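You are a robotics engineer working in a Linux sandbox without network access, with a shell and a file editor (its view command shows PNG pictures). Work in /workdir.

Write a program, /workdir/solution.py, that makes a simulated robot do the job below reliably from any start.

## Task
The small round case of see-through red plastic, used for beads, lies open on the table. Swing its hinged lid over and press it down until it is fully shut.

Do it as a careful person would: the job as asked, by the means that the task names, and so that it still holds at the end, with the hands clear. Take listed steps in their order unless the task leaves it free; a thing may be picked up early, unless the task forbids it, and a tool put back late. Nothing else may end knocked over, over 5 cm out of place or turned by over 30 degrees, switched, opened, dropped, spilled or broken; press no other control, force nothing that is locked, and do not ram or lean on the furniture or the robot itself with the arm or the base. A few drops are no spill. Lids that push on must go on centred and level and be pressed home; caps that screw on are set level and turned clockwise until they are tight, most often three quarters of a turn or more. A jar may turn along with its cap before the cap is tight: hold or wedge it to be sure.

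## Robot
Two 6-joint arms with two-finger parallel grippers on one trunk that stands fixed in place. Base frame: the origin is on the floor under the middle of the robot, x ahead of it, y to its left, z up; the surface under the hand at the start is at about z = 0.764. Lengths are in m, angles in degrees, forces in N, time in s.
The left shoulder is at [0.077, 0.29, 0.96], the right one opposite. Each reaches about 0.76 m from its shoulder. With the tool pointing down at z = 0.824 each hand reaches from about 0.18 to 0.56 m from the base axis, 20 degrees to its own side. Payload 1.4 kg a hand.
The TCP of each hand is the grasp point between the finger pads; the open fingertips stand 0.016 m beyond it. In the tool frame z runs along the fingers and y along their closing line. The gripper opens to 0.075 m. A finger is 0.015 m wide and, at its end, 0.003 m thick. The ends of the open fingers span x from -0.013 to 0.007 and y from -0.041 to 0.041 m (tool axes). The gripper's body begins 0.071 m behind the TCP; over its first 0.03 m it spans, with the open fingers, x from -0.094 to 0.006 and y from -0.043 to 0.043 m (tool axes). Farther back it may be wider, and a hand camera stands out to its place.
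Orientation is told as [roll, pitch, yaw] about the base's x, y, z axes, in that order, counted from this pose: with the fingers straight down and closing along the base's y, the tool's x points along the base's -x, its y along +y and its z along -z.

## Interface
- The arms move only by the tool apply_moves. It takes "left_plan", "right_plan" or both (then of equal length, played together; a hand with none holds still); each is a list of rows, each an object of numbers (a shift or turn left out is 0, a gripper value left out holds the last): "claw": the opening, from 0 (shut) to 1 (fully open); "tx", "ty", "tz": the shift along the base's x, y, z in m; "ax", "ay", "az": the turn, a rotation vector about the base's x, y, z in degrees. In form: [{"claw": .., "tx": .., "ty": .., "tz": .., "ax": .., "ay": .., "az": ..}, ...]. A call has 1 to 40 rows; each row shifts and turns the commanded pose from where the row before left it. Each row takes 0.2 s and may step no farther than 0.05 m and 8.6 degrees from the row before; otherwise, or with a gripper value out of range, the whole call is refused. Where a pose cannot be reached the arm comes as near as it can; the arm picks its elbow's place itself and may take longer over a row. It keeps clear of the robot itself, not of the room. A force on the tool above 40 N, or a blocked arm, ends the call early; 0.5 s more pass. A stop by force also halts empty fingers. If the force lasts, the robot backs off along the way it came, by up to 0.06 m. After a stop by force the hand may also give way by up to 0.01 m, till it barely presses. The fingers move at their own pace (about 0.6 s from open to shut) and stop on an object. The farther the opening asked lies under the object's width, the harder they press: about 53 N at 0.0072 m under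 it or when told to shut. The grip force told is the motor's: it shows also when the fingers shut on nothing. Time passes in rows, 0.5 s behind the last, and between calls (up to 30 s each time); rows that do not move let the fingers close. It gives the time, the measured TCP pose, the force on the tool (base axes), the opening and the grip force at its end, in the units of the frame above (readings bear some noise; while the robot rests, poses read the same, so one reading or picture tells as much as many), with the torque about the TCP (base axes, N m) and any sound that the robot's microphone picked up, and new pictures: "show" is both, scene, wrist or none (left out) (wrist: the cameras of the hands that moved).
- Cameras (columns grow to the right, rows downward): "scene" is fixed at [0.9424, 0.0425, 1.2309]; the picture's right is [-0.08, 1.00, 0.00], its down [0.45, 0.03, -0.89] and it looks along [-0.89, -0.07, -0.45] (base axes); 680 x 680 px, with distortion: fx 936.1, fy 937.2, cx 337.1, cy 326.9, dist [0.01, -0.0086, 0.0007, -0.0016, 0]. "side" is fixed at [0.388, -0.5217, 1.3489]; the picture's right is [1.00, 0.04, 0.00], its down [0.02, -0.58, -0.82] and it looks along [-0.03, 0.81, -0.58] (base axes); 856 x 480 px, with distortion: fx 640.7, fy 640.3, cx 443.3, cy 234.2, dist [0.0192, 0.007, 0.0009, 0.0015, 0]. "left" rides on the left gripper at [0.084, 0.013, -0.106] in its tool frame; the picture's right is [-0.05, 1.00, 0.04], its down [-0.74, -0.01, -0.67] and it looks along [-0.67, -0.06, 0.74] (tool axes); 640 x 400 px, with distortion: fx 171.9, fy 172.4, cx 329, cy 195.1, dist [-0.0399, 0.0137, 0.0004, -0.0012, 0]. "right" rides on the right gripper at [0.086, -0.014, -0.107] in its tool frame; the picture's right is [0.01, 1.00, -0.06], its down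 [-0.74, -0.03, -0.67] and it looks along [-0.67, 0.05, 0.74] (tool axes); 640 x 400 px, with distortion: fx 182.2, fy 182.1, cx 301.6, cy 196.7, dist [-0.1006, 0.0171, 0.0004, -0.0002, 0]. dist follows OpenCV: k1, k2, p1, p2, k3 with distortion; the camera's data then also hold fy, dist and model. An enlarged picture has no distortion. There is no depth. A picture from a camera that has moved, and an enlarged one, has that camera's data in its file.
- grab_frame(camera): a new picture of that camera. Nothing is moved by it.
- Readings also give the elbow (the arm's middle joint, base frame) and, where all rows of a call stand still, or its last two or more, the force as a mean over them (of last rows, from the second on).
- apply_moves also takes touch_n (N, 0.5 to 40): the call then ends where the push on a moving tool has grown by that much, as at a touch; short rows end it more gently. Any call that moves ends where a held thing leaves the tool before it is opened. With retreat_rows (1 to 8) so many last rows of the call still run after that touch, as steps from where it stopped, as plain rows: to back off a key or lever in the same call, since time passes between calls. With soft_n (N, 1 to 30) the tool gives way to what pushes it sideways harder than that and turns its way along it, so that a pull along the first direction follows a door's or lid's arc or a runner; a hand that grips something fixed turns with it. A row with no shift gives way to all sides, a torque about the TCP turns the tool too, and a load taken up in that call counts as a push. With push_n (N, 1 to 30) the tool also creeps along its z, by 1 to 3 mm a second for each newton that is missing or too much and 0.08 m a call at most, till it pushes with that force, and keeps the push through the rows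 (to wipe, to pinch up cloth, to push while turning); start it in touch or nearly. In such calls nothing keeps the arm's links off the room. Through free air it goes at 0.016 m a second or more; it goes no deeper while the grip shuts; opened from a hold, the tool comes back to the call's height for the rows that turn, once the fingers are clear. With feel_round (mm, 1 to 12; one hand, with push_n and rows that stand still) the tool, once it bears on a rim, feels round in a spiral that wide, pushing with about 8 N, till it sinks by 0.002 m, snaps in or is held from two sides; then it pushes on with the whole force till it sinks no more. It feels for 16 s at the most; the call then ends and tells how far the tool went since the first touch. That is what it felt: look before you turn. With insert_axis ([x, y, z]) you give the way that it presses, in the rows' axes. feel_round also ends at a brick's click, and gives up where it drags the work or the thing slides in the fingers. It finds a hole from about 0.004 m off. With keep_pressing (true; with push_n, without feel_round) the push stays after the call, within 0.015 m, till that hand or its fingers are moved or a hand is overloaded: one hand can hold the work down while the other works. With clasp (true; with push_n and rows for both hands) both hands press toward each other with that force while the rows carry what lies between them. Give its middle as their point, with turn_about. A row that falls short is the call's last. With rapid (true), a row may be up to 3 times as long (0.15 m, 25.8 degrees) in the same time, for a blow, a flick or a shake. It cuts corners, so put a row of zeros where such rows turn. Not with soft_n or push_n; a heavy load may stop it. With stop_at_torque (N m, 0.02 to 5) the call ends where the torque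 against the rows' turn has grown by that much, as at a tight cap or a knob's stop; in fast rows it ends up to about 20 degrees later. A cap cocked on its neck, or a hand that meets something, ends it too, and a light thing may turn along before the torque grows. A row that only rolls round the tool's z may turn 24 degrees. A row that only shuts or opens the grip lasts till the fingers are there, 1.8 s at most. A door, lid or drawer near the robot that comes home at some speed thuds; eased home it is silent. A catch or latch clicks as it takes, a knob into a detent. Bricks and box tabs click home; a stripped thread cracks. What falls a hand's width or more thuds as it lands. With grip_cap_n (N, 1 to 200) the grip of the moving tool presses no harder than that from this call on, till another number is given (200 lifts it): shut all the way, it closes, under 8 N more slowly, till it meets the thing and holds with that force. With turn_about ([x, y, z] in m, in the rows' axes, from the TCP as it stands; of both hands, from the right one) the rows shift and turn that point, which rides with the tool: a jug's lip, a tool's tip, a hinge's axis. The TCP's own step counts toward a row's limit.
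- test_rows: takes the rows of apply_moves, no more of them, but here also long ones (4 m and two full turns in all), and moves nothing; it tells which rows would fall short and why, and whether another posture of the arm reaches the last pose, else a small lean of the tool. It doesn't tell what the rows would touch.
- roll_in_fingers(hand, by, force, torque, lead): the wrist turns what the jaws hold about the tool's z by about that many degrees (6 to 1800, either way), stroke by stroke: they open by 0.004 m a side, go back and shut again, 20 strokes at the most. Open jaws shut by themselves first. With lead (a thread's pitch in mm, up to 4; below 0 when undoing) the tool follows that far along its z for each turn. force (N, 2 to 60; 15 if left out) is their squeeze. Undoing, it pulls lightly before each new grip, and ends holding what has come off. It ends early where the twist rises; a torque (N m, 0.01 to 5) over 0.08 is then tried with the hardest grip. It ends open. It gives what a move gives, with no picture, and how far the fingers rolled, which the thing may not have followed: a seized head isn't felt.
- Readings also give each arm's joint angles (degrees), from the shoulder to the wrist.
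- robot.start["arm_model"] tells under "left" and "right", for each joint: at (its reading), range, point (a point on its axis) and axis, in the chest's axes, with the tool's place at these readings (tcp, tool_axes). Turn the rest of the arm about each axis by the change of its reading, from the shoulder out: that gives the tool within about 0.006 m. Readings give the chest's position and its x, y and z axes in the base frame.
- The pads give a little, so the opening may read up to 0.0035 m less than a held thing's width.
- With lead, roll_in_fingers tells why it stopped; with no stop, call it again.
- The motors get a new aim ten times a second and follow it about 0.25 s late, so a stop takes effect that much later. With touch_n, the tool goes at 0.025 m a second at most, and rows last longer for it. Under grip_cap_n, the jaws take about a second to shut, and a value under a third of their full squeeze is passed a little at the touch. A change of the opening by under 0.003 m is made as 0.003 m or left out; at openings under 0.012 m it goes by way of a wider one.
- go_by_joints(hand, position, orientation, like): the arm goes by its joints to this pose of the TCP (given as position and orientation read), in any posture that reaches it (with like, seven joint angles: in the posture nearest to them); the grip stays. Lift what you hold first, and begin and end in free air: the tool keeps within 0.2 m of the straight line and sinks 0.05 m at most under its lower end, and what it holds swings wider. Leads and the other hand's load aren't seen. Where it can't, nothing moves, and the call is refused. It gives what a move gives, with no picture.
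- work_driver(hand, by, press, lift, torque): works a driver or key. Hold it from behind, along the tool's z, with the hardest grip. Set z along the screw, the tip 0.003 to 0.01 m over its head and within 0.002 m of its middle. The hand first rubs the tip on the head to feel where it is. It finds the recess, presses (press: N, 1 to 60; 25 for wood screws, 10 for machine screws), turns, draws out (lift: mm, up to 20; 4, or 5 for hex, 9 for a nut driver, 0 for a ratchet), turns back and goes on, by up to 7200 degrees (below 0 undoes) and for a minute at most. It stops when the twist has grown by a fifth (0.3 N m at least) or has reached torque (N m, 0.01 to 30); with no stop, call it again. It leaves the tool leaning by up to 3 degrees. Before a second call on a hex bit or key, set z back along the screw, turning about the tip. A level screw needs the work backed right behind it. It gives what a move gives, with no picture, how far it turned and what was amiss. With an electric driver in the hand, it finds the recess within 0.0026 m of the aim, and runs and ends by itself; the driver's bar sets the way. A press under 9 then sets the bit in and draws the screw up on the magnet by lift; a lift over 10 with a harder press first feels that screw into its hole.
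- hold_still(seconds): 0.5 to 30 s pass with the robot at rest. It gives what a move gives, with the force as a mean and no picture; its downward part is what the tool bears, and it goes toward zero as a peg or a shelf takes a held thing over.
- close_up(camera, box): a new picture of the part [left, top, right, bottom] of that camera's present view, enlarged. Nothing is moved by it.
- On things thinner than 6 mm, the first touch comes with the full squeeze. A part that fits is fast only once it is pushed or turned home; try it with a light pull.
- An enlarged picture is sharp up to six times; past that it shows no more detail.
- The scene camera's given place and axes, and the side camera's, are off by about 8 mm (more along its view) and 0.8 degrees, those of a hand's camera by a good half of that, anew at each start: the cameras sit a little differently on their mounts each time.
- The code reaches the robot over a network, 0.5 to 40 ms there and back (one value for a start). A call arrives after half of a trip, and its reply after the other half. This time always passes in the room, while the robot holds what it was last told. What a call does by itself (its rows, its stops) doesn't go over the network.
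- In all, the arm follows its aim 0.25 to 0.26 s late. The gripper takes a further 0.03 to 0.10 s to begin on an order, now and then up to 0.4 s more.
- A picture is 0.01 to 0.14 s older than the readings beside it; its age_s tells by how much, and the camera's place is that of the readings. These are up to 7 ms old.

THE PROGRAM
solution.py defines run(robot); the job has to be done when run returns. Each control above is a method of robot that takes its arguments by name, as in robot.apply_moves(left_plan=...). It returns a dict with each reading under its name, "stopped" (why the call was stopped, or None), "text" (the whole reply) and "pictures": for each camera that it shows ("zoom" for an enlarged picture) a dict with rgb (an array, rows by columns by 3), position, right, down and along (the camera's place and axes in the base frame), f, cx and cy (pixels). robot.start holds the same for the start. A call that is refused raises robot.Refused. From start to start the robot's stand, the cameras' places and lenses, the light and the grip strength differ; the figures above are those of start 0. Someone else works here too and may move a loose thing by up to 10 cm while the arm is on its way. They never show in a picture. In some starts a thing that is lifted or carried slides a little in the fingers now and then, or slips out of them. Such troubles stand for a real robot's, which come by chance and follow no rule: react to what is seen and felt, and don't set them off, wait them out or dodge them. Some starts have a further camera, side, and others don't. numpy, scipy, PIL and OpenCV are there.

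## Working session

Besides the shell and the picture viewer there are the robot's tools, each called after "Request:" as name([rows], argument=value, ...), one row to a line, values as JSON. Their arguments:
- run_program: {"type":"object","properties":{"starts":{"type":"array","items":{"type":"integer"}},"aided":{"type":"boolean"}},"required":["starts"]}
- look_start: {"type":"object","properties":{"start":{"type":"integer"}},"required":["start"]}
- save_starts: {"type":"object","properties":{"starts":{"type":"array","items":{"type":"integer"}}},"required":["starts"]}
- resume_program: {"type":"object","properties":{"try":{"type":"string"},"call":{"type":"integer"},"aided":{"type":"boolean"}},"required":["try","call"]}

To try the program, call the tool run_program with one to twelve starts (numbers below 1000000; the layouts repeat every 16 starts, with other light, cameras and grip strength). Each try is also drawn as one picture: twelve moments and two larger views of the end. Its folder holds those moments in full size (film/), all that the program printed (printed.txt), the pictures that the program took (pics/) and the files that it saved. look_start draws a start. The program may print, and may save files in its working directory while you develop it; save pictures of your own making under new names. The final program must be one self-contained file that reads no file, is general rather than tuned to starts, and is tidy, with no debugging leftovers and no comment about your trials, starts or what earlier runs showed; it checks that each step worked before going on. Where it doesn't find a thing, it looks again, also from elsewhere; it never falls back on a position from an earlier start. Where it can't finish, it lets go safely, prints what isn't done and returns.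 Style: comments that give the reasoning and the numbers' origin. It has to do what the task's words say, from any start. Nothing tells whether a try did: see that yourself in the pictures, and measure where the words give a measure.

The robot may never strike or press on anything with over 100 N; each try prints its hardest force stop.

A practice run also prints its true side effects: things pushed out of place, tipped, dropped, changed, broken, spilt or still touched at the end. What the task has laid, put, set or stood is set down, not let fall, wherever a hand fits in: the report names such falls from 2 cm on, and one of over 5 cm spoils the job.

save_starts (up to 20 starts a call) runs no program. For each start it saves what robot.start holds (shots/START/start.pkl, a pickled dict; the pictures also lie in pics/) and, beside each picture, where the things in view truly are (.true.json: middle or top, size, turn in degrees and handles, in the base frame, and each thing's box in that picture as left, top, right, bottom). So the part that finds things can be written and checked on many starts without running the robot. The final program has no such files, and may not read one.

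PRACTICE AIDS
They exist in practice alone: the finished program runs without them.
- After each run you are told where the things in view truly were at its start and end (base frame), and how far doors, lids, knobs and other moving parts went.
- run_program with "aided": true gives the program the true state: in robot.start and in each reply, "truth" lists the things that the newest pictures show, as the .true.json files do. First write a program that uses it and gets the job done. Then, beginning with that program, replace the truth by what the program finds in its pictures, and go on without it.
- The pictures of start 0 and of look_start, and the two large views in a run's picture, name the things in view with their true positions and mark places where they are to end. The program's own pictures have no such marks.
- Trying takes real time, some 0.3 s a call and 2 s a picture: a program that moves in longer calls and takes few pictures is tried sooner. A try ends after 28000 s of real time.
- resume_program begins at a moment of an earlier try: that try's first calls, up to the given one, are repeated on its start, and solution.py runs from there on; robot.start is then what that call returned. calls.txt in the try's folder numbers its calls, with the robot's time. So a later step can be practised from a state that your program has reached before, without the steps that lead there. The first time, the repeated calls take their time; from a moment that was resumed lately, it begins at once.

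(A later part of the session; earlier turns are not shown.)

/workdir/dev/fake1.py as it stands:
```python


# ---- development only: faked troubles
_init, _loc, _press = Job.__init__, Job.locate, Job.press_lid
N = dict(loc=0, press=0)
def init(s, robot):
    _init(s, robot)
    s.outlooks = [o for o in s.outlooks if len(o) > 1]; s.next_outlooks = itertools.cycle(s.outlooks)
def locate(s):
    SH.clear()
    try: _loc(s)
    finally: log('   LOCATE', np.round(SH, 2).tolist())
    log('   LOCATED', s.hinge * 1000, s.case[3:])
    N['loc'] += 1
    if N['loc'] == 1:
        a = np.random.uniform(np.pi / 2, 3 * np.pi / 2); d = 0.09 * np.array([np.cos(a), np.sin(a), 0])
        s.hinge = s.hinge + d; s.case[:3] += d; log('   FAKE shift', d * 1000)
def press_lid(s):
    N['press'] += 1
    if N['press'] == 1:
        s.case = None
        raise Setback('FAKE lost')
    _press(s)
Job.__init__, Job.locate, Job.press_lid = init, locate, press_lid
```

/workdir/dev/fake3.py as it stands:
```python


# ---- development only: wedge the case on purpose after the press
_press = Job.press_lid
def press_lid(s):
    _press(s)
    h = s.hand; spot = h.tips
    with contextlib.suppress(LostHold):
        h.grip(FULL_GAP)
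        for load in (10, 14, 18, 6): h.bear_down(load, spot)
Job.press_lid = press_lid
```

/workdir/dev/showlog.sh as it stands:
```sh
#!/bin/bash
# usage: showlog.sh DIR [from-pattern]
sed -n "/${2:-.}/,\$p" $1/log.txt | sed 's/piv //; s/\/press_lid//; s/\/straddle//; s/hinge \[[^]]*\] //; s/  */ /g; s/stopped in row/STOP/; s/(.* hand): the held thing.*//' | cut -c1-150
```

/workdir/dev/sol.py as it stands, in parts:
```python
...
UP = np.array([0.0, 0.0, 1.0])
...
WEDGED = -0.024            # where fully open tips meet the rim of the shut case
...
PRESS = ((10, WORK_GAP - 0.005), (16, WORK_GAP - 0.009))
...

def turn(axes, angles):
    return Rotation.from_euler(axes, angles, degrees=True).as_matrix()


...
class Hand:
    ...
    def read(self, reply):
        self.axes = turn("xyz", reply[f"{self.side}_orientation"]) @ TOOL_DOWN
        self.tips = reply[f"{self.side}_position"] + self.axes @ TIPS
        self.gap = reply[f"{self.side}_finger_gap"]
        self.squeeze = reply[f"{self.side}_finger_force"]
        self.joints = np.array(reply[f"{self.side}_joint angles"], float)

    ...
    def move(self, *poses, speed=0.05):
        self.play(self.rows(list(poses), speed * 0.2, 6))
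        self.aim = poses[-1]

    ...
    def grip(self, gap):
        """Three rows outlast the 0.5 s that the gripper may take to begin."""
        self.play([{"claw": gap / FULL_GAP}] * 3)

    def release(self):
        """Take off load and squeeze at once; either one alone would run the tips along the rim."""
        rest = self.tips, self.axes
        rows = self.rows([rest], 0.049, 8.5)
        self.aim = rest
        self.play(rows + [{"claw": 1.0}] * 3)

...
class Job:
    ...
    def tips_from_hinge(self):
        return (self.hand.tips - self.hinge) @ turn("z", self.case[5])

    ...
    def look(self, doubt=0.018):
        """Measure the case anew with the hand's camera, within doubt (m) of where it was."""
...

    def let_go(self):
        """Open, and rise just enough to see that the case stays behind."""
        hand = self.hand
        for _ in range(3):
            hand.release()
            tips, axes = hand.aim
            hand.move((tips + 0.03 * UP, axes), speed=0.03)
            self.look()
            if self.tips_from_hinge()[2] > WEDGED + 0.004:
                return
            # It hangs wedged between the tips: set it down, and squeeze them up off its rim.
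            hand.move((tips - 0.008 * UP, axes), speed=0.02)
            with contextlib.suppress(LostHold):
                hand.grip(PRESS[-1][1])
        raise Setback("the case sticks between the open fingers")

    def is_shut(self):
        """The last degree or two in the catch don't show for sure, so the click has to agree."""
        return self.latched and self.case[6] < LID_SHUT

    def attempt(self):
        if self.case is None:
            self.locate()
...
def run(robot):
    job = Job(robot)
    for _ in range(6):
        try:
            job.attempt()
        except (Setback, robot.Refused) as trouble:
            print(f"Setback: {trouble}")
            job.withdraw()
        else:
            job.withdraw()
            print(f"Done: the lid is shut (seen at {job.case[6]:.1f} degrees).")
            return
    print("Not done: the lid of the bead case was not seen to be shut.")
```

```bash
cd /workdir && for d in runs/018*; do echo == $d; dev/showlog.sh $d 'grip.press'; done
```

```text
== runs/018_start25
grip l 30.5 [499.8 43.9 840.4] F [-3.3 2.1 8.6] gap 0.07 18.6 lid -0.0 [0.501, 0.042, 0.847] yaw -91.0 tilt 0 click 
bear_down l 31.8 [501.2 44. 840.9] F [-3.3 1.5 7.2] gap 0.07 18.4 lid -0.0 [0.501, 0.042, 0.847] yaw -91.0 tilt 0 
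grip l 32.9 [498.1 44.7 837.8] F [-0.4 -0.1 5.1] gap 0.075 0.0 lid -0.0 [0.501, 0.043, 0.847] yaw -91.0 tilt 0 
bear_down l 34.4 [497.7 44.9 836.5] F [-0.8 0. 9.4] gap 0.075 0.3 lid -0.0 [0.501, 0.043, 0.847] yaw -91.0 tilt 0 
bear_down l 35.7 [497. 45.3 835.1] F [-4.4 1.3 12.8] gap 0.075 0.7 lid -0.0 [0.501, 0.043, 0.847] yaw -91.0 tilt 0 
bear_down l 37.0 [496.1 45.3 834. ] F [-4. 2.7 17. ] gap 0.075 0.2 lid -0.0 [0.501, 0.043, 0.847] yaw -91.0 tilt 0 
bear_down l 40.0 [499. 44. 836.8] F [-5.2 4.4 6. ] gap 0.075 0.6 lid -0.0 [0.501, 0.042, 0.847] yaw -91.0 tilt 0 
release/let_go l 41.3 [499.4 43.3 838.4] F [ 2.2 -1.6 1.3] gap 0.075 0.4 lid -0.0 [0.501, 0.042, 0.847] yaw -91.0 tilt 0 
let_go l 43.0 [494.7 47.3 852.3] F [ 6.2 -4.5 -3.3] gap 0.075 0.5 lid -0.0 [0.496, 0.046, 0.86] yaw -91.0 tilt 2 
 look 0.92 lean 35 ang [ 1.6 4.1 -2.4 0. ] tips [ -1.2 -0.4 -23.5] lag [ -4.7 3.6 -14.6]
let_go l 45.6 [499.1 43.8 837.8] F [-0.2 -0.6 1.8] gap 0.075 0.4 lid -0.0 [0.501, 0.043, 0.847] yaw -91.0 tilt 0 
grip/let_go l 47.0 [501.3 44.1 839.1] F [ 0.9 -0.9 3.6] gap 0.0731 47.2 lid -0.0 [0.504, 0.043, 0.847] yaw -91.0 tilt 2 
release/let_go l 48.5 [505. 42.1 848.2] F [ 0. -0.3 1.3] gap 0.075 0.1 lid -0.0 [0.501, 0.043, 0.847] yaw -92.0 tilt 0 
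let_go l 50.2 [498.4 46.8 858.2] F [-4.5 3.7 -2.5] gap 0.075 0.2 lid -0.0 [0.501, 0.043, 0.847] yaw -92.0 tilt 0 
 look 0.85 lean 35 ang [ 0.1 2.5 -4.3 -0.3] tips [-3.3 2.6 -4.3] lag [ -3.1 2.9 -10.9]
release/withdraw l 51.6 [497.7 47.2 856.8] F [ 0.3 -0.1 -0.2] gap 0.075 0.0 lid -0.0 [0.501, 0.043, 0.847] yaw -92.0 tilt 0 
withdraw l 54.3 [418.1 98.3 985.3] F [ 5.8 -3.7 3.5] gap 0.075 0.0 lid -0.0 [0.501, 0.043, 0.847] yaw -92.0 tilt 0 
== runs/018_start28
grip r 30.1 [453.7 -47.7 827.3] F [-0.5 0. 9.5] gap 0.0698 12.3 lid -0.0 [0.456, -0.044, 0.834] yaw -96.0 tilt 0 click 
bear_down r 31.4 [454.8 -47.9 828. ] F [-1.8 -1.1 6.6] gap 0.0698 12.1 lid -0.0 [0.456, -0.044, 0.834] yaw -96.0 tilt 0 
grip r 32.7 [453.9 -48.7 824.2] F [-1.3 -0.7 5.1] gap 0.0751 0.6 lid -0.0 [0.455, -0.046, 0.834] yaw -96.0 tilt 1 
bear_down r 34.2 [452.5 -47.6 822.7] F [-4.2 -3.2 8.8] gap 0.0751 0.4 lid -0.0 [0.455, -0.045, 0.834] yaw -96.0 tilt 0 
bear_down r 35.5 [452.4 -48.7 821.7] F [-1.7 -1.6 13.4] gap 0.0751 0.0 lid -0.0 [0.456, -0.045, 0.834] yaw -96.0 tilt 0 
bear_down r 36.8 [451.5 -49. 821. ] F [-1.4 -1. 18. ] gap 0.0751 0.3 lid -0.0 [0.456, -0.045, 0.834] yaw -96.0 tilt 0 
bear_down r 39.5 [454.3 -47.9 823.4] F [-1.8 -1.5 5.5] gap 0.0751 0.2 lid -0.0 [0.456, -0.045, 0.834] yaw -96.0 tilt 0 
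release/let_go r 40.8 [455.1 -47.9 824.2] F [0.9 1.2 0.4] gap 0.0751 0.4 lid -0.0 [0.456, -0.045, 0.834] yaw -96.0 tilt 0 
let_go r 42.5 [449.2 -51.8 841.3] F [ 0. 0.5 -4.2] gap 0.0751 0.5 lid -0.0 [0.45, -0.049, 0.85] yaw -96.0 tilt 2 
 look 0.93 lean 35 ang [-1. 3.1 -5.5 -0.1] tips [ -0.3 -0.1 -23.6] lag [ -5.5 -4.2 -12.2]
let_go r 45.2 [455.6 -47.1 823.7] F [-2.4 -1.7 2.8] gap 0.0751 0.3 lid -0.0 [0.456, -0.044, 0.834] yaw -96.0 tilt 0 
grip/let_go r 46.5 [455.7 -47.1 823.8] F [-1.3 -0.6 2.5] gap 0.074 52.9 lid -0.0 [0.456, -0.044, 0.834] yaw -96.0 tilt 0 
release/let_go r 47.8 [455.6 -47.1 824.1] F [1.8 1.5 0.1] gap 0.0751 0.2 lid -0.0 [0.456, -0.045, 0.834] yaw -96.0 tilt 0 
let_go r 49.5 [451.3 -51.4 842.2] F [-0.5 0.4 -4.1] gap 0.0751 0.8 lid -0.0 [0.451, -0.048, 0.851] yaw -96.0 tilt 1 
 look 0.93 lean 35 ang [-0.6 3. -5.3 -0.4] tips [ -0.5 0.1 -23.9] lag [ -4.8 -4.6 -11.7]
let_go r 52.3 [455.9 -47.5 823.9] F [2.6 3.1 4. ] gap 0.0751 1.1 lid -0.0 [0.457, -0.045, 0.834] yaw -96.0 tilt 0 
grip/let_go r 53.6 [456.2 -47.6 823.9] F [1.2 1.5 3.2] gap 0.0738 52.7 lid -0.0 [0.457, -0.045, 0.834] yaw -96.0 tilt 0 
release/let_go r 54.9 [455.8 -46.8 824.2] F [2.2 1.9 0.2] gap 0.0751 0.1 lid -0.0 [0.457, -0.045, 0.834] yaw -96.0 tilt 0 
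let_go r 56.6 [451.2 -51.6 842.6] F [-1. 0.1 -3.7] gap 0.0751 0.1 lid -0.0 [0.451, -0.049, 0.852] yaw -96.0 tilt 1 
 look 0.94 lean 35 ang [-0.3 3. -5.2 -0.4] tips [ 0. -0.3 -24. ] lag [ -5.3 -4.3 -11.4]
let_go r 59.2 [456.9 -47.7 824. ] F [1. 0.2 3.6] gap 0.0751 0.1 lid -0.0 [0.458, -0.045, 0.834] yaw -96.0 tilt 1 
grip/let_go r 60.5 [457.2 -47.8 824. ] F [0.8 1.2 2.6] gap 0.0736 52.0 lid -0.0 [0.458, -0.045, 0.834] yaw -96.0 tilt 1 
release/withdraw r 61.9 [457.4 -48. 824.3] F [1.7 1.5 0. ] gap 0.0751 0.1 lid -0.0 [0.457, -0.045, 0.834] yaw -96.0 tilt 0 
withdraw r 65.0 [376.7 -98.6 986.8] F [3.9 2.3 2.2] gap 0.0751 0.4 lid -0.0 [0.376, -0.095, 0.997] yaw -96.0 tilt 1 
approach r 65.9 [384.6 -49.7 967.9] F [-0.1 -0.8 -0.9] gap 0.0751 0.6 lid -0.0 [0.384, -0.046, 0.977] yaw -95.0 tilt 1 
GBJ 66.6 [386.5 -48.7 969.2] [ 0. 0.2 0. -0.6 0. 0. 0. ] None
grip/approach r 67.9 [388.5 -47.5 971.2] F [-1.7 -1.9 -0.7] gap 0.068 0.1 lid 0.0 [0.169, -0.374, 0.757] yaw 89.0 tilt 173 thud, thud 
grip/approach r 69.2 [388.4 -47.3 971.2] F [-1.7 -2.3 -0.5] gap 0.0731 0.0 lid 0.0 [0.174, -0.377, 0.766] yaw None tilt None 
 look FAILED [0.3 0.3 0.2]
release/withdraw r 70.7 [388.4 -47.5 971.2] F [ 0.3 0. -0.2] gap 0.0731 0.2 lid 0.0 [0.174, -0.375, 0.758] yaw 89.0 tilt 161 
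withdraw r 72.4 [310.6 -94.1 991.3] F [3.3 1.2 2.6] gap 0.0731 0.0 lid 0.0 [0.174, -0.375, 0.758] yaw 89.0 tilt 161 
clear_way/overview r 75.7 [ 282.8 -279.7 1009.5] F [-5.2 -1.7 -3.4] gap 0.0731 0.1 lid 0.0 [0.174, -0.375, 0.758] yaw 89.0 tilt 161 
overview/locate l 77.3 [353.5 119.5 994.4] F [-1.6 3. 0. ] gap 0.0751 0.1 lid 0.0 [0.174, -0.375, 0.758] yaw 89.0 tilt 161 
clear_way/overview l 80.5 [ 283.3 279.8 1008.9] F [-5. -1.1 -3.8] gap 0.0751 0.0 lid 0.0 [0.174, -0.375, 0.758] yaw 89.0 tilt 161 
overview/locate r 82.2 [ 354.7 -119.5 992.8] F [ 0.5 -0.6 1.7] gap 0.0731 0.2 lid 0.0 [0.174, -0.375, 0.758] yaw 89.0 tilt 161 
clear_way/overview r 85.4 [ 283.1 -280.7 1010.6] F [-2.8 0.5 -2.4] gap 0.0731 0.1 lid 0.0 [0.174, -0.375, 0.758] yaw 89.0 tilt 161 
overview/locate l 86.7 [279.6 221.3 990.9] F [3.9 0.7 3.1] gap 0.0751 0.0 lid 0.0 [0.174, -0.375, 0.758] yaw 89.0 tilt 161 
clear_way/overview l 89.5 [ 283.6 278.9 1009.4] F [-5.1 -1.6 -3.6] gap 0.0751 0.1 lid 0.0 [0.174, -0.375, 0.758] yaw 89.0 tilt 161 
overview/locate r 90.8 [ 282.1 -220.6 993.2] F [ 1.9 -1.4 -0.1] gap 0.0731 0.1 lid 0.0 [0.174, -0.375, 0.758] yaw 89.0 tilt 161 
clear_way/overview r 95.8 [ 283.7 -279.9 1009.2] F [-3.2 0.6 -3. ] gap 0.0731 0.1 lid 0.0 [0.174, -0.375, 0.758] yaw 89.0 tilt 161 
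overview/locate l 97.5 [354.9 122.2 993.4] F [ 1.9 -0.6 2.3] gap 0.0751 0.1 lid 0.0 [0.174, -0.375, 0.758] yaw 89.0 tilt 161 
clear_way/overview l 100.8 [ 284. 280.4 1010. ] F [-1.7 -0.3 -2. ] gap 0.0751 0.1 lid 0.0 [0.174, -0.375, 0.758] yaw 89.0 tilt 161 
overview/locate r 102.5 [ 354.2 -119. 994.2] F [-0.6 -2.2 1.8] gap 0.0731 0.0 lid 0.0 [0.174, -0.375, 0.758] yaw 89.0 tilt 161 
clear_way/overview r 105.6 [ 283.6 -280.1 1008.6] F [-2.5 0.1 -2.4] gap 0.0731 0.0 lid 0.0 [0.174, -0.375, 0.758] yaw 89.0 tilt 161 
overview/locate l 106.9 [279.9 221.5 990.8] F [0.2 0.6 0.4] gap 0.0751 0.0 lid 0.0 [0.174, -0.375, 0.758] yaw 89.0 tilt 161 
clear_way/overview l 109.5 [ 283.5 281.1 1009.7] F [-3.5 -1. -3.3] gap 0.0751 0.0 lid 0.0 [0.174, -0.375, 0.758] yaw 89.0 tilt 161 
overview/locate r 110.8 [ 281. -220.3 991.5] F [ 0.3 -1.4 1.7] gap 0.0731 0.1 lid 0.0 [0.174, -0.375, 0.758] yaw 89.0 tilt 161 
clear_way/overview r 115.9 [ 285.4 -280.5 1008.6] F [-6.6 0.9 -4.3] gap 0.0731 0.1 lid 0.0 [0.174, -0.375, 0.758] yaw 89.0 tilt 161 
overview/locate l 117.8 [353.5 119. 995.7] F [-1.3 4.2 -0.5] gap 0.0751 0.1 lid 0.0 [0.174, -0.375, 0.758] yaw 89.0 tilt 161 
clear_way/overview l 121.0 [ 284.1 279.8 1009.5] F [ 0.6 -0.6 0.1] gap 0.0751 0.1 lid 0.0 [0.174, -0.375, 0.758] yaw 89.0 tilt 161 
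overview/locate r 122.7 [ 355.1 -119.4 993.7] F [-1.9 -0.7 2.2] gap 0.0731 0.0 lid 0.0 [0.174, -0.375, 0.758] yaw 89.0 tilt 161 
clear_way/overview r 125.9 [ 283.8 -282.1 1008.1] F [-2.3 1.1 -1.2] gap 0.0731 0.0 lid 0.0 [0.174, -0.375, 0.758] yaw 89.0 tilt 161 
overview/locate l 127.2 [278.6 220.1 992.4] F [3.5 0.6 2.8] gap 0.0751 0.0 lid 0.0 [0.174, -0.375, 0.758] yaw 89.0 tilt 161 
clear_way/overview l 129.8 [ 283.3 279.1 1009.2] F [-3.7 0.1 -2.9] gap 0.0751 0.1 lid 0.0 [0.174, -0.375, 0.758] yaw 89.0 tilt 161 
overview/locate r 131.1 [ 280.6 -221.2 991.4] F [ 4.5 -0.3 3.1] gap 0.0731 0.1 lid 0.0 [0.174, -0.375, 0.758] yaw 89.0 tilt 161 
clear_way/overview r 136.1 [ 283.6 -279.9 1009.3] F [-5.2 -0.1 -3.4] gap 0.0731 0.0 lid 0.0 [0.174, -0.375, 0.758] yaw 89.0 tilt 161 
overview/locate l 137.8 [356. 121.2 996.5] F [1. 2.4 2.1] gap 0.0751 0.1 lid 0.0 [0.174, -0.375, 0.758] yaw 89.0 tilt 161 
clear_way/overview l 141.1 [ 281.1 280.5 1010.7] F [-4.1 -0.6 -3.2] gap 0.0751 0.0 lid 0.0 [0.174, -0.375, 0.758] yaw 89.0 tilt 161 
overview/locate r 142.8 [ 354.7 -119.6 993.8] F [1.5 0.4 1.5] gap 0.0731 0.0 lid 0.0 [0.174, -0.375, 0.758] yaw 89.0 tilt 161 
clear_way/overview r 145.9 [ 282.5 -279.7 1008.9] F [-2.5 0.5 -3.1] gap 0.0731 0.1 lid 0.0 [0.174, -0.375, 0.758] yaw 89.0 tilt 161 
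overview/locate l 147.4 [278.7 220.8 991.7] F [ 3.2 -1.3 2.7] gap 0.0751 0.1 lid 0.0 [0.174, -0.375, 0.758] yaw 89.0 tilt 161 
clear_way/overview l 150.1 [ 281.9 280.4 1009.8] F [-4.7 -1.4 -3. ] gap 0.0751 0.1 lid 0.0 [0.174, -0.375, 0.758] yaw 89.0 tilt 161 
overview/locate r 151.3 [ 281. -219.2 991.7] F [ 2.7 -0.9 1.5] gap 0.0731 0.1 lid 0.0 [0.174, -0.375, 0.758] yaw 89.0 tilt 161 
```

```bash
cd /workdir && python - <<'E'
s=open('dev/sol.py').read()
def rep(a,b):
    global s
    assert s.count(a)==1,a
    s=s.replace(a,b)
a=s.index('    def let_go(self):'); b=s.index('    def is_shut(self):')
s=s[:a]+'''    def let_go(self):
        """Open, and rise just enough to see that the case stays behind."""
        hand = self.hand
        hand.release()
        tips, axes = hand.aim
        # Friction keeps the hand about 0.01 short of either.
        low, high = (tips - 0.008 * UP, axes), (tips + 0.03 * UP, axes)
        for tries_left in (2, 1, 0):
            hand.move(high, speed=0.03)
            self.look()
            if self.tips_from_hinge()[2] > WEDGED + 0.004:
                return
            # It hangs wedged between the tips: set it down, and squeeze them up off its rim.
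            hand.move(low, speed=0.02)
            if tries_left:
                with contextlib.suppress(LostHold):
                    hand.grip(PRESS[-1][1])
                    hand.move(high, speed=0.01)
                hand.release()
        raise Stuck("the case stands on the table, but the open fingers are wedged on it")

'''+s[b:]
rep('''def turn(axes, angles):''','''class Stuck(Exception):
    """The hand can't back off without carrying the case away."""


def turn(axes, angles):''')
rep('''            job.attempt()
        except (Setback''','''            job.attempt()
        except Stuck as trouble:
            print(f"Not done: {trouble}.")
            return
        except (Setback''')
open('dev/sol.py','w').write(s)
E
cat dev/sol.py dev/trace.py dev/fake3.py > solution.py
```

```text
(no output)
```

Request:
run_program(starts=[25,28,17,44], aided=true)

```text
start 25: the program ran to its end; ended at 55 s after 41 calls; force stops 0; side effects: none; picture: runs/019_start25/film.png
truly, at the start (base frame, m): bead case lid middle [0.501, 0.043, 0.879], turned to 130.0 degrees (shut 0.0, open 130.0); round bead case middle [0.501, 0.042, 0.808], turned -90.0 degrees; white paper strip middle [0.52, -0.333, 0.769], its own corners [[0.468, -0.192, 0.769], [0.448, -0.466, 0.769], [0.573, -0.475, 0.769], [0.593, -0.201, 0.769]], 100% lying open; white paper sheet middle [0.617, 0.202, 0.769], its own corners [[0.472, 0.303, 0.769], [0.483, 0.087, 0.769], [0.762, 0.101, 0.769], [0.751, 0.316, 0.769]], 100% lying open; teaspoon middle [0.601, 0.062, 0.776], turned 2.0 degrees; sponge middle [0.563, 0.407, 0.785]
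truly, at the end (base frame, m): bead case lid middle [0.501, 0.016, 0.828], turned to -0.0 degrees (shut 0.0, open 130.0); round bead case middle [0.502, 0.042, 0.808], turned -93.0 degrees; teaspoon middle [0.601, 0.062, 0.776], turned 2.0 degrees; white paper sheet middle [0.617, 0.202, 0.769], its own corners [[0.472, 0.303, 0.769], [0.483, 0.087, 0.769], [0.762, 0.101, 0.769], [0.751, 0.316, 0.769]], 100% lying open; white paper strip middle [0.52, -0.333, 0.769], its own corners [[0.468, -0.192, 0.769], [0.448, -0.466, 0.769], [0.573, -0.475, 0.769], [0.593, -0.201, 0.769]], 100% lying open; gem bowl middle [0.721, -0.009, 0.808], turned -90.0 degrees; sponge middle [0.563, 0.407, 0.785]; string art plaque middle [0.579, -0.589, 0.927], turned 173.0 degrees; paint brush middle [0.578, -0.502, 0.773], turned 6.0 degrees; paint dish middle [0.807, 0.1, 0.782], turned -57.0 degrees
truly, parts that move: bead case lid turns from 0 (shut) to 130 (open) degrees: 130 at the start, -0 to 130 on the way, -0 at the end
The catch clicked.
Done: the lid is shut (seen at -0.3 degrees).

start 28: the program ran to its end; ended at 56 s after 42 calls; force stops 0; side effects: none; picture: runs/019_start28/film.png
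truly, at the start (base frame, m): bead case lid middle [0.455, -0.046, 0.866], turned to 125.0 degrees (shut 0.0, open 130.0); round bead case middle [0.456, -0.044, 0.795], turned -96.0 degrees; white paper sheet middle [0.587, 0.103, 0.756], its own corners [[0.453, 0.218, 0.756], [0.442, 0.002, 0.756], [0.72, -0.012, 0.756], [0.732, 0.203, 0.756]], 100% lying open; teaspoon middle [0.557, -0.035, 0.763], turned -4.0 degrees; white paper strip middle [0.437, -0.419, 0.756], its own corners [[0.399, -0.273, 0.756], [0.351, -0.544, 0.756], [0.474, -0.566, 0.758], [0.522, -0.295, 0.756]], 100% lying open; sponge middle [0.548, 0.341, 0.772]; plywood gift tag middle [0.491, 0.435, 0.757], turned -93.0 degrees; gem bowl middle [0.654, -0.134, 0.795], turned -65.0 degrees
truly, at the end (base frame, m): bead case lid middle [0.444, -0.075, 0.815], turned to -0.0 degrees (shut 0.0, open 130.0); round bead case middle [0.441, -0.05, 0.795], turned -82.0 degrees; teaspoon middle [0.557, -0.035, 0.763], turned -4.0 degrees; gem bowl middle [0.654, -0.134, 0.795], turned -65.0 degrees; sponge middle [0.548, 0.341, 0.772]; plywood gift tag middle [0.491, 0.435, 0.757], turned -93.0 degrees; white paper sheet middle [0.587, 0.103, 0.756], its own corners [[0.453, 0.218, 0.756], [0.442, 0.002, 0.756], [0.72, -0.012, 0.756], [0.732, 0.203, 0.756]], 100% lying open; white paper strip middle [0.437, -0.419, 0.756], its own corners [[0.399, -0.273, 0.756], [0.351, -0.544, 0.756], [0.474, -0.566, 0.758], [0.522, -0.295, 0.756]], 100% lying open; plywood gift tag middle [0.623, 0.429, 0.757], turned -68.0 degrees; ink pad lid middle [0.524, 0.577, 0.773], turned to -0.0 degrees (shut 0.0, open 180.0)
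truly, parts that move: bead case lid turns from 0 (shut) to 130 (open) degrees: 125 at the start, -0 to 125 on the way, -0 at the end; ink pad lid turns from 0 (shut) to 180 (open) degrees: -0 at the start, -0 to -0 on the way, -0 at the end
The catch clicked.
Done: the lid is shut (seen at -0.3 degrees).

start 17: the program ran to its end; ended at 69 s after 45 calls; force stops 0; side effects: none; picture: runs/019_start17/film.png
truly, at the start (base frame, m): bead case lid middle [0.541, 0.012, 0.864], turned to 130.0 degrees (shut 0.0, open 130.0); round bead case middle [0.541, 0.01, 0.793], turned -89.0 degrees; wooden bead middle [0.541, -0.006, 0.765], turned -79.0 degrees; white paper sheet middle [0.653, 0.172, 0.754], its own corners [[0.506, 0.27, 0.754], [0.521, 0.055, 0.754], [0.8, 0.074, 0.754], [0.784, 0.29, 0.754]], 100% lying open; teaspoon middle [0.64, 0.032, 0.761], turned 3.0 degrees; sponge middle [0.585, 0.346, 0.77]; white paper strip middle [0.568, -0.364, 0.754], its own corners [[0.512, -0.224, 0.754], [0.498, -0.499, 0.754], [0.623, -0.505, 0.754], [0.637, -0.23, 0.754]], 100% lying open
truly, at the end (base frame, m): bead case lid middle [0.537, -0.012, 0.813], turned to -0.0 degrees (shut 0.0, open 130.0); round bead case middle [0.539, 0.013, 0.793], turned -94.0 degrees; wooden bead middle [0.54, -0.002, 0.764], turned -110.0 degrees; teaspoon middle [0.64, 0.032, 0.761], turned 3.0 degrees; white paper sheet middle [0.653, 0.172, 0.754], its own corners [[0.506, 0.27, 0.754], [0.521, 0.055, 0.754], [0.8, 0.074, 0.754], [0.784, 0.29, 0.754]], 100% lying open; sponge middle [0.585, 0.346, 0.77]; gem bowl middle [0.748, -0.083, 0.793], turned -110.0 degrees; white paper strip middle [0.568, -0.364, 0.754], its own corners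 [[0.512, -0.224, 0.754], [0.498, -0.499, 0.754], [0.623, -0.505, 0.754], [0.637, -0.23, 0.754]], 100% lying open
truly, parts that move: bead case lid turns from 0 (shut) to 130 (open) degrees: 130 at the start, -0 to 130 on the way, -0 at the end
The catch clicked.
Done: the lid is shut (seen at -0.3 degrees).

start 44: the program ran to its end; ended at 53 s after 41 calls; force stops 0; side effects: none; picture: runs/019_start44/film.png
truly, at the start (base frame, m): bead case lid middle [0.455, -0.045, 0.866], turned to 125.0 degrees (shut 0.0, open 130.0); round bead case middle [0.456, -0.044, 0.795], turned -96.0 degrees; wooden bead middle [0.454, -0.06, 0.767], turned -86.0 degrees; wooden bead middle [0.454, -0.044, 0.766], turned -86.0 degrees; wooden bead middle [0.458, -0.028, 0.766], turned -87.0 degrees; white paper sheet middle [0.587, 0.103, 0.756], its own corners [[0.453, 0.218, 0.756], [0.442, 0.002, 0.756], [0.72, -0.012, 0.756], [0.732, 0.204, 0.756]], 100% lying open; white paper strip middle [0.437, -0.419, 0.756], its own corners [[0.399, -0.273, 0.756], [0.351, -0.544, 0.756], [0.474, -0.565, 0.758], [0.522, -0.295, 0.756]], 100% lying open; teaspoon middle [0.557, -0.035, 0.763], turned -4.0 degrees; sponge middle [0.548, 0.341, 0.772]; gem bowl middle [0.654, -0.133, 0.795], turned -65.0 degrees; plywood gift tag middle [0.491, 0.435, 0.757], turned -93.0 degrees
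truly, at the end (base frame, m): bead case lid middle [0.455, -0.067, 0.815], turned to -0.0 degrees (shut 0.0, open 130.0); round bead case middle [0.46, -0.043, 0.795], turned -103.0 degrees; wooden bead middle [0.455, -0.057, 0.766], turned -69.0 degrees; wooden bead middle [0.459, -0.042, 0.766], turned -85.0 degrees; wooden bead middle [0.464, -0.027, 0.767], turned -76.0 degrees; teaspoon middle [0.557, -0.035, 0.763], turned -4.0 degrees; gem bowl middle [0.654, -0.133, 0.795], turned -65.0 degrees; sponge middle [0.548, 0.341, 0.772]; plywood gift tag middle [0.491, 0.435, 0.757], turned -93.0 degrees; white paper sheet middle [0.587, 0.103, 0.756], its own corners [[0.453, 0.218, 0.756], [0.442, 0.002, 0.756], [0.72, -0.012, 0.756], [0.732, 0.204, 0.756]], 100% lying open; white paper strip middle [0.437, -0.419, 0.756], its own corners [[0.399, -0.273, 0.756], [0.351, -0.544, 0.756], [0.474, -0.565, 0.758], [0.522, -0.295, 0.756]], 100% lying open; plywood gift tag middle [0.623, 0.429, 0.757], turned -68.0 degrees; ink pad lid middle [0.524, 0.577, 0.773], turned to -0.0 degrees (shut 0.0, open 180.0)
truly, parts that move: bead case lid turns from 0 (shut) to 130 (open) degrees: 125 at the start, -0 to 125 on the way, -0 at the end; ink pad lid turns from 0 (shut) to 180 (open) degrees: -0 at the start, -0 to -0 on the way, -0 at the end
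The catch clicked.
Done: the lid is shut (seen at 0.2 degrees).
```

```bash
cd /workdir && for d in runs/019*; do echo == $d; dev/showlog.sh $d 'release.let_go' | head -14; done
```

```text
== runs/019_start17
release/let_go l 51.2 [529.3 -0. 833.9] F [ 2.1 -2.1 0.4] gap 0.0751 0.6 lid -0.0 [0.54, 0.012, 0.832] yaw -90.0 tilt 0 
let_go l 52.9 [524.8 5.3 847.3] F [ 4.5 -5. -3.7] gap 0.0751 0.6 lid -0.0 [0.534, 0.016, 0.844] yaw -90.0 tilt 2 
 look 0.97 lean 50 ang [-0.2 -1. 3.1 -0.3] tips [ -0.9 0.3 -24. ] lag [ -3.6 6.1 -14.1]
let_go l 55.7 [528.8 0.3 833.4] F [-2.6 1.9 2.2] gap 0.0751 0.1 lid -0.0 [0.54, 0.012, 0.832] yaw -90.0 tilt 0 
grip/let_go l 57.2 [537.4 -2.3 843.9] F [ 0.2 -0.1 2.9] gap 0.0634 3.0 lid -0.0 [0.551, 0.009, 0.833] yaw -88.0 tilt 7 
let_go l 61.8 [525.6 3.2 851.2] F [-1.8 0.6 -2.4] gap 0.0629 0.1 lid -0.0 [0.539, 0.013, 0.832] yaw -94.0 tilt 0 
release/let_go l 63.3 [524.8 4.5 849.5] F [-1.8 1.8 -0.6] gap 0.0749 0.0 lid -0.0 [0.539, 0.013, 0.832] yaw -94.0 tilt 0 
let_go l 64.3 [525.9 3.5 852.3] F [-2.4 1.4 -1.1] gap 0.0749 0.1 lid -0.0 [0.539, 0.013, 0.832] yaw -94.0 tilt 0 
 look 0.96 lean 50 ang [-1.3 -1.7 -1.3 -0.3] tips [-5.1 1.3 -6.2] lag [-2.4 4.2 -9.1]
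release/withdraw l 65.8 [525.8 4.7 851.3] F [-0.4 -0.1 0.1] gap 0.0749 0.1 lid -0.0 [0.539, 0.013, 0.832] yaw -94.0 tilt 0 
withdraw l 68.5 [446.7 55.3 980.7] F [ 3.7 -2.6 1.4] gap 0.0749 0.1 lid -0.0 [0.539, 0.013, 0.832] yaw -94.0 tilt 0 
== runs/019_start25
release/let_go l 42.0 [501.7 42.2 838.1] F [-1.6 0.9 0.5] gap 0.075 0.2 lid -0.0 [0.502, 0.042, 0.847] yaw -90.0 tilt 1 
let_go l 43.7 [496.6 46. 851.9] F [-0.1 -1.5 -3.3] gap 0.075 0.4 lid -0.0 [0.496, 0.045, 0.86] yaw -90.0 tilt 2 
 look 0.91 lean 35 ang [ 1.4 4.8 -1.8 0.1] tips [ 0.6 -0. -23.3] lag [ -4.5 3.4 -14.8]
let_go l 46.4 [502.4 42.2 837.5] F [0.7 0.1 5.1] gap 0.075 0.6 lid -0.0 [0.502, 0.042, 0.847] yaw -90.0 tilt 0 
grip/let_go l 48.0 [518.4 36.8 851.2] F [ 3.2 -2.2 3.7] gap 0.0627 0.1 lid -0.0 [0.523, 0.029, 0.849] yaw -93.0 tilt 17 STOP 3 
release/let_go l 49.5 [518.3 36.7 851.2] F [ 2. -1.2 0.3] gap 0.0748 0.0 lid -0.0 [0.502, 0.042, 0.847] yaw -93.0 tilt 0 
let_go l 51.1 [495.9 46.2 855.2] F [-4.1 4. -1.3] gap 0.0748 0.0 lid -0.0 [0.502, 0.042, 0.847] yaw -93.0 tilt 0 
 look 0.87 lean 35 ang [ 0.4 2.4 -4.6 -0.3] tips [-5.8 5.1 -6.8] lag [ -5.1 3.5 -11.5]
release/withdraw l 52.5 [495.5 46.5 854.2] F [ 1.5 -0.9 0.7] gap 0.0748 0.1 lid -0.0 [0.502, 0.042, 0.847] yaw -93.0 tilt 0 
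withdraw l 55.2 [414.1 97.2 982. ] F [ 3.7 -1.8 1.8] gap 0.0748 0.1 lid -0.0 [0.502, 0.042, 0.847] yaw -93.0 tilt 0 
== runs/019_start28
release/let_go r 39.9 [453. -47.3 824.6] F [1.3 1.4 1. ] gap 0.0751 0.2 lid -0.0 [0.456, -0.045, 0.834] yaw -95.0 tilt 0 
let_go r 41.6 [448.3 -52. 842. ] F [ 2.8 3.2 -3.1] gap 0.0751 0.7 lid -0.0 [0.45, -0.049, 0.85] yaw -95.0 tilt 2 
 look 0.92 lean 35 ang [-0.5 3.1 -4.7 -0.3] tips [ -3.1 0.4 -23.9] lag [ -4.2 -4.4 -11.5]
let_go r 44.2 [453.4 -47.7 824.2] F [0.7 0.6 1.1] gap 0.0751 0.3 lid -0.0 [0.456, -0.045, 0.834] yaw -95.0 tilt 0 
grip/let_go r 45.5 [453.8 -47.8 823.9] F [0.6 1.3 2.8] gap 0.074 53.6 lid -0.0 [0.456, -0.045, 0.834] yaw -95.0 tilt 0 
let_go r 50.0 [448.3 -51.5 843.1] F [-1.3 -0.1 -3.3] gap 0.0727 58.3 lid -0.0 [0.451, -0.047, 0.851] yaw -95.0 tilt 3 
release/let_go r 51.3 [447.3 -51.9 842.8] F [-0.9 -0.9 -0.5] gap 0.0751 0.1 lid -0.0 [0.44, -0.05, 0.834] yaw -82.0 tilt 0 
let_go r 52.2 [448.6 -51.1 845.5] F [ 3.1 2.3 -1.3] gap 0.0751 0.1 lid -0.0 [0.441, -0.05, 0.834] yaw -82.0 tilt 0 
 look 0.92 lean 35 ang [-0.5 2.1 7.6 -0.3] tips [ 6.3 0.2 -3.7] lag [-3.8 -3.4 -8. ]
release/withdraw r 53.6 [447.9 -51.8 845. ] F [ 0.2 0.3 -0.6] gap 0.0751 0.0 lid -0.0 [0.441, -0.05, 0.834] yaw -82.0 tilt 0 
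withdraw r 56.4 [ 370.9 -101.1 974. ] F [4.4 3. 1.3] gap 0.0751 0.0 lid -0.0 [0.441, -0.05, 0.834] yaw -82.0 tilt 0 
== runs/019_start44
release/let_go r 39.8 [455. -47.9 824.4] F [0.2 0.2 0.4] gap 0.0751 0.4 lid -0.0 [0.457, -0.045, 0.834] yaw -94.0 tilt 0 
let_go r 41.5 [449.6 -51.9 841.1] F [-0.2 -0.6 -2.9] gap 0.0751 0.2 lid -0.0 [0.451, -0.049, 0.85] yaw -94.0 tilt 2 
 look 0.94 lean 35 ang [-1.5 3.2 -4.3 -0.1] tips [ -2.6 -0.2 -23.4] lag [ -5. -3.5 -12.2]
let_go r 44.1 [455.3 -47.8 823.9] F [ 0.3 -0.7 2.4] gap 0.0751 0.3 lid -0.0 [0.457, -0.045, 0.834] yaw -94.0 tilt 0 
grip/let_go r 45.8 [467.3 -51.6 839.3] F [-1.4 -0.4 5.5] gap 0.0646 0.1 lid -0.0 [0.461, -0.043, 0.834] yaw -103.0 tilt 0 STOP 2 
release/let_go r 47.3 [467. -51.1 839.1] F [1.7 1.6 0.4] gap 0.0745 0.0 lid -0.0 [0.461, -0.043, 0.834] yaw -103.0 tilt 0 
let_go r 48.6 [450.4 -50.5 841.8] F [ 0.9 -0.1 -2.2] gap 0.0745 0.0 lid -0.0 [0.46, -0.043, 0.834] yaw -103.0 tilt 0 
 look 0.95 lean 35 ang [ -2.7 2.3 -13.3 0.2] tips [-9.7 -9.4 -6.4] lag [ -4.2 -1.9 -11.6]
release/withdraw r 50.0 [449.6 -49.9 840.8] F [1.9 1.3 0.4] gap 0.0745 0.0 lid -0.0 [0.46, -0.043, 0.834] yaw -103.0 tilt 0 
withdraw r 52.7 [370.3 -97.2 970.1] F [4.1 3.5 2.4] gap 0.0745 0.1 lid -0.0 [0.46, -0.043, 0.834] yaw -103.0 tilt 0 
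```

```bash
cd /workdir && cat dev/sol.py dev/trace.py dev/fake1.py > solution.py
```

```text
(no output)
```

Request:
run_program(starts=[42,43], aided=true)

```text
start 42: the program ran to its end; ended at 79 s after 63 calls; force stops 0; side effects: none; picture: runs/020_start42/film.png
truly, at the start (base frame, m): bead case lid middle [0.474, -0.049, 0.871], turned to 125.0 degrees (shut 0.0, open 130.0); round bead case middle [0.474, -0.048, 0.8], turned -93.0 degrees; white paper sheet middle [0.597, 0.106, 0.761], its own corners [[0.457, 0.214, 0.761], [0.458, -0.002, 0.761], [0.737, -0.002, 0.761], [0.736, 0.214, 0.761]], 100% lying open; sponge middle [0.542, 0.32, 0.778]; teaspoon middle [0.575, -0.033, 0.768], turned -1.0 degrees; white paper strip middle [0.476, -0.424, 0.761], its own corners [[0.43, -0.28, 0.761], [0.398, -0.553, 0.761], [0.522, -0.568, 0.761], [0.554, -0.295, 0.761]], 100% lying open; plywood gift tag middle [0.495, 0.434, 0.763], turned -135.0 degrees
truly, at the end (base frame, m): bead case lid middle [0.474, -0.072, 0.82], turned to -0.0 degrees (shut 0.0, open 130.0); round bead case middle [0.476, -0.047, 0.8], turned -93.0 degrees; teaspoon middle [0.575, -0.033, 0.768], turned -1.0 degrees; gem bowl middle [0.679, -0.158, 0.801], turned -65.0 degrees; sponge middle [0.542, 0.32, 0.778]; plywood gift tag middle [0.495, 0.434, 0.763], turned -135.0 degrees; white paper sheet middle [0.597, 0.106, 0.761], its own corners [[0.457, 0.214, 0.761], [0.458, -0.002, 0.761], [0.737, -0.002, 0.761], [0.736, 0.214, 0.761]], 100% lying open; white paper strip middle [0.476, -0.424, 0.761], its own corners [[0.43, -0.28, 0.761], [0.398, -0.553, 0.761], [0.522, -0.568, 0.761], [0.554, -0.295, 0.761]], 100% lying open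; ink pad lid middle [0.508, 0.576, 0.778], turned to -0.0 degrees (shut 0.0, open 180.0); heart print vase middle [0.679, -0.393, 0.834], turned -93.0 degrees; ink pad middle [0.509, 0.576, 0.768], turned -93.0 degrees
truly, parts that move: bead case lid turns from 0 (shut) to 130 (open) degrees: 125 at the start, -0 to 125 on the way, -0 at the end; ink pad lid turns from 0 (shut) to 180 (open) degrees: -0 at the start, -0 to -0 on the way, -0 at the end
Setback: the case is no longer where it was seen
Setback: FAKE lost
The catch clicked.
Done: the lid is shut (seen at 0.2 degrees).

start 43: the program ran to its end; ended at 83 s after 66 calls; force stops 0; side effects: none; picture: runs/020_start43/film.png
truly, at the start (base frame, m): bead case lid middle [0.52, -0.01, 0.864], turned to 116.7 degrees (shut 0.0, open 130.0); round bead case middle [0.52, -0.004, 0.794], turned -92.0 degrees; sponge middle [0.517, 0.358, 0.771]; white paper strip middle [0.53, -0.379, 0.755], its own corners [[0.481, -0.236, 0.755], [0.455, -0.51, 0.755], [0.579, -0.522, 0.755], [0.606, -0.248, 0.755]], 100% lying open; white paper sheet middle [0.639, 0.153, 0.755], its own corners [[0.497, 0.258, 0.755], [0.503, 0.042, 0.755], [0.781, 0.049, 0.755], [0.776, 0.265, 0.755]], 100% lying open; teaspoon middle [0.621, 0.014, 0.762], turned 0.0 degrees
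truly, at the end (base frame, m): bead case lid middle [0.518, -0.029, 0.814], turned to -0.0 degrees (shut 0.0, open 130.0); round bead case middle [0.519, -0.004, 0.794], turned -93.0 degrees; teaspoon middle [0.621, 0.014, 0.762], turned 0.0 degrees; gem bowl middle [0.718, -0.074, 0.794], turned -85.0 degrees; sponge middle [0.517, 0.358, 0.771]; white paper sheet middle [0.639, 0.153, 0.755], its own corners [[0.497, 0.258, 0.755], [0.503, 0.042, 0.755], [0.781, 0.049, 0.755], [0.776, 0.265, 0.755]], 100% lying open; white paper strip middle [0.53, -0.379, 0.755], its own corners [[0.481, -0.236, 0.755], [0.455, -0.51, 0.755], [0.579, -0.522, 0.755], [0.606, -0.248, 0.755]], 100% lying open; heart print vase middle [0.722, -0.341, 0.828], turned -84.0 degrees; plywood gift tag middle [0.589, 0.479, 0.756], turned -120.0 degrees
truly, parts that move: bead case lid turns from 0 (shut) to 130 (open) degrees: 116.7 at the start, -0 to 116.7 on the way, -0 at the end
Setback: the case is no longer where it was seen
Setback: FAKE lost
The catch clicked.
Done: the lid is shut (seen at 0.0 degrees).
```

```bash
cd /workdir && for d in runs/020*; do echo == $d; grep -E 'LOCATED|FAKE|look' $d/log.txt | sed 's/piv.*//; s/tips.*//; s/  */ /g' | cut -c1-170; done; python -m pyflakes dev/sol.py 2>&1 | head; awk 'length>100' dev/sol.py
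```

```text
== runs/020_start42
 LOCATED [475.9 -39. 841.9] [ 0. 0. -2. 124.8]
 FAKE shift [-29.8 84.9 0. ]
 look FAILED [0.3 0.4 0.4 0.3 0.3 0.4]
 LOCATED [478.3 -38.4 841.9] [ 0. 0. -5.5 125.3]
 look 0.93 lean 35 hinge [480.9 -48.2 843.8] ang [ 4. 2.1 -5.8 124.7] 
 look 0.9 lean 35 hinge [480.7 -44.3 841.1] ang [ 3.2 1.5 -6.2 124.4] 
 look 0.96 lean 35 hinge [478.6 -46.7 842.4] ang [ 4.4 1.4 -5.9 53.6] 
 look 0.88 lean 35 hinge [478.5 -44.4 841. ] ang [ 4.3 1.5 -6.6 28. ] 
 look 0.86 lean 35 hinge [477.8 -42.8 841.5] ang [ 4.8 2.6 -5.3 4.4] 
 LOCATED [484.1 -45.9 841.9] [ 0. 0. -1.5 6.2]
 look 0.93 lean 35 hinge [479.2 -47.7 842.6] ang [ 3.7 1.5 -4.5 5. ] 
 look 0.86 lean 35 hinge [480.2 -48.7 841.8] ang [ 4.1 1.6 -4.4 4.7] 
 look 0.9 lean 35 hinge [478.6 -45.5 841.3] ang [ 4.8 2. -4.2 4.6] 
 look 0.87 lean 35 hinge [476.9 -43.6 841.5] ang [ 4.9 2.1 -3.8 4.5] 
 look 0.89 lean 35 hinge [479.5 -41.4 842.4] ang [ 4.7 1.9 -5.8 0.2] 
== runs/020_start43
 LOCATED [535.3 -33.9 841.9] [ 0. 0. 0.7 117.5]
 FAKE shift [-51.7 73.6 0. ]
 look FAILED [0.3 0.2 0.3 0.3 0.2 0.4]
 LOCATED [517.6 0.1 841.9] [ 0. 0. 0.6 117.8]
 look 0.93 lean 42 hinge [523.4 -19.1 847.6] ang [ -7.4 -1.3 0.4 116.7] 
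 look 0.97 lean 42 hinge [522.3 -17.9 849.9] ang [ -7.3 -1.8 0.7 116.8] 
 look 0.96 lean 42 hinge [522.4 -18.5 851.1] ang [-6.8 -2. 0.8 63.1] 
 look 0.95 lean 42 hinge [520.9 -18.4 849.7] ang [-6.7 -1.9 0.9 25.1] 
 look 0.89 lean 42 hinge [519.8 -19.7 850.5] ang [-6.5 -1.9 1.5 4.1] 
 LOCATED [556.7 -21.6 841.9] [ 0. 0. -5. 6.9]
 look 0.96 lean 35 hinge [525.4 -5.4 830.1] ang [-1.2 3.2 -1.9 4.9] 
 look 0.96 lean 35 hinge [526.2 -6.4 830.2] ang [-1.3 3.1 -2. 4.9] 
 look 0.85 lean 35 hinge [523.6 -7. 830.3] ang [-1.2 3.2 -1.5 4.3] 
 look 0.94 lean 35 hinge [525. -6.8 830.8] ang [-0.4 5.1 -1.1 3.9] 
 look 0.85 lean 35 hinge [522.4 -6.5 831.9] ang [-0.9 3.1 -1.1 0. ] 
python3.13: No module named pyflakes
```

```bash
cd /workdir && cp dev/sol.py solution.py && grep -nE "truth|open\(|pickle|import " solution.py
```

```text
18:import contextlib
19:import itertools
21:import cv2
22:import numpy as np
23:from scipy.spatial.transform import Rotation
462:    def least_open(self):
485:            case = find_case(self.overview(*outlook), guesses, shifts, self.least_open())
532:        case = self.case = find_case(view, guesses, shifts, self.least_open(), hand.fingers())
```

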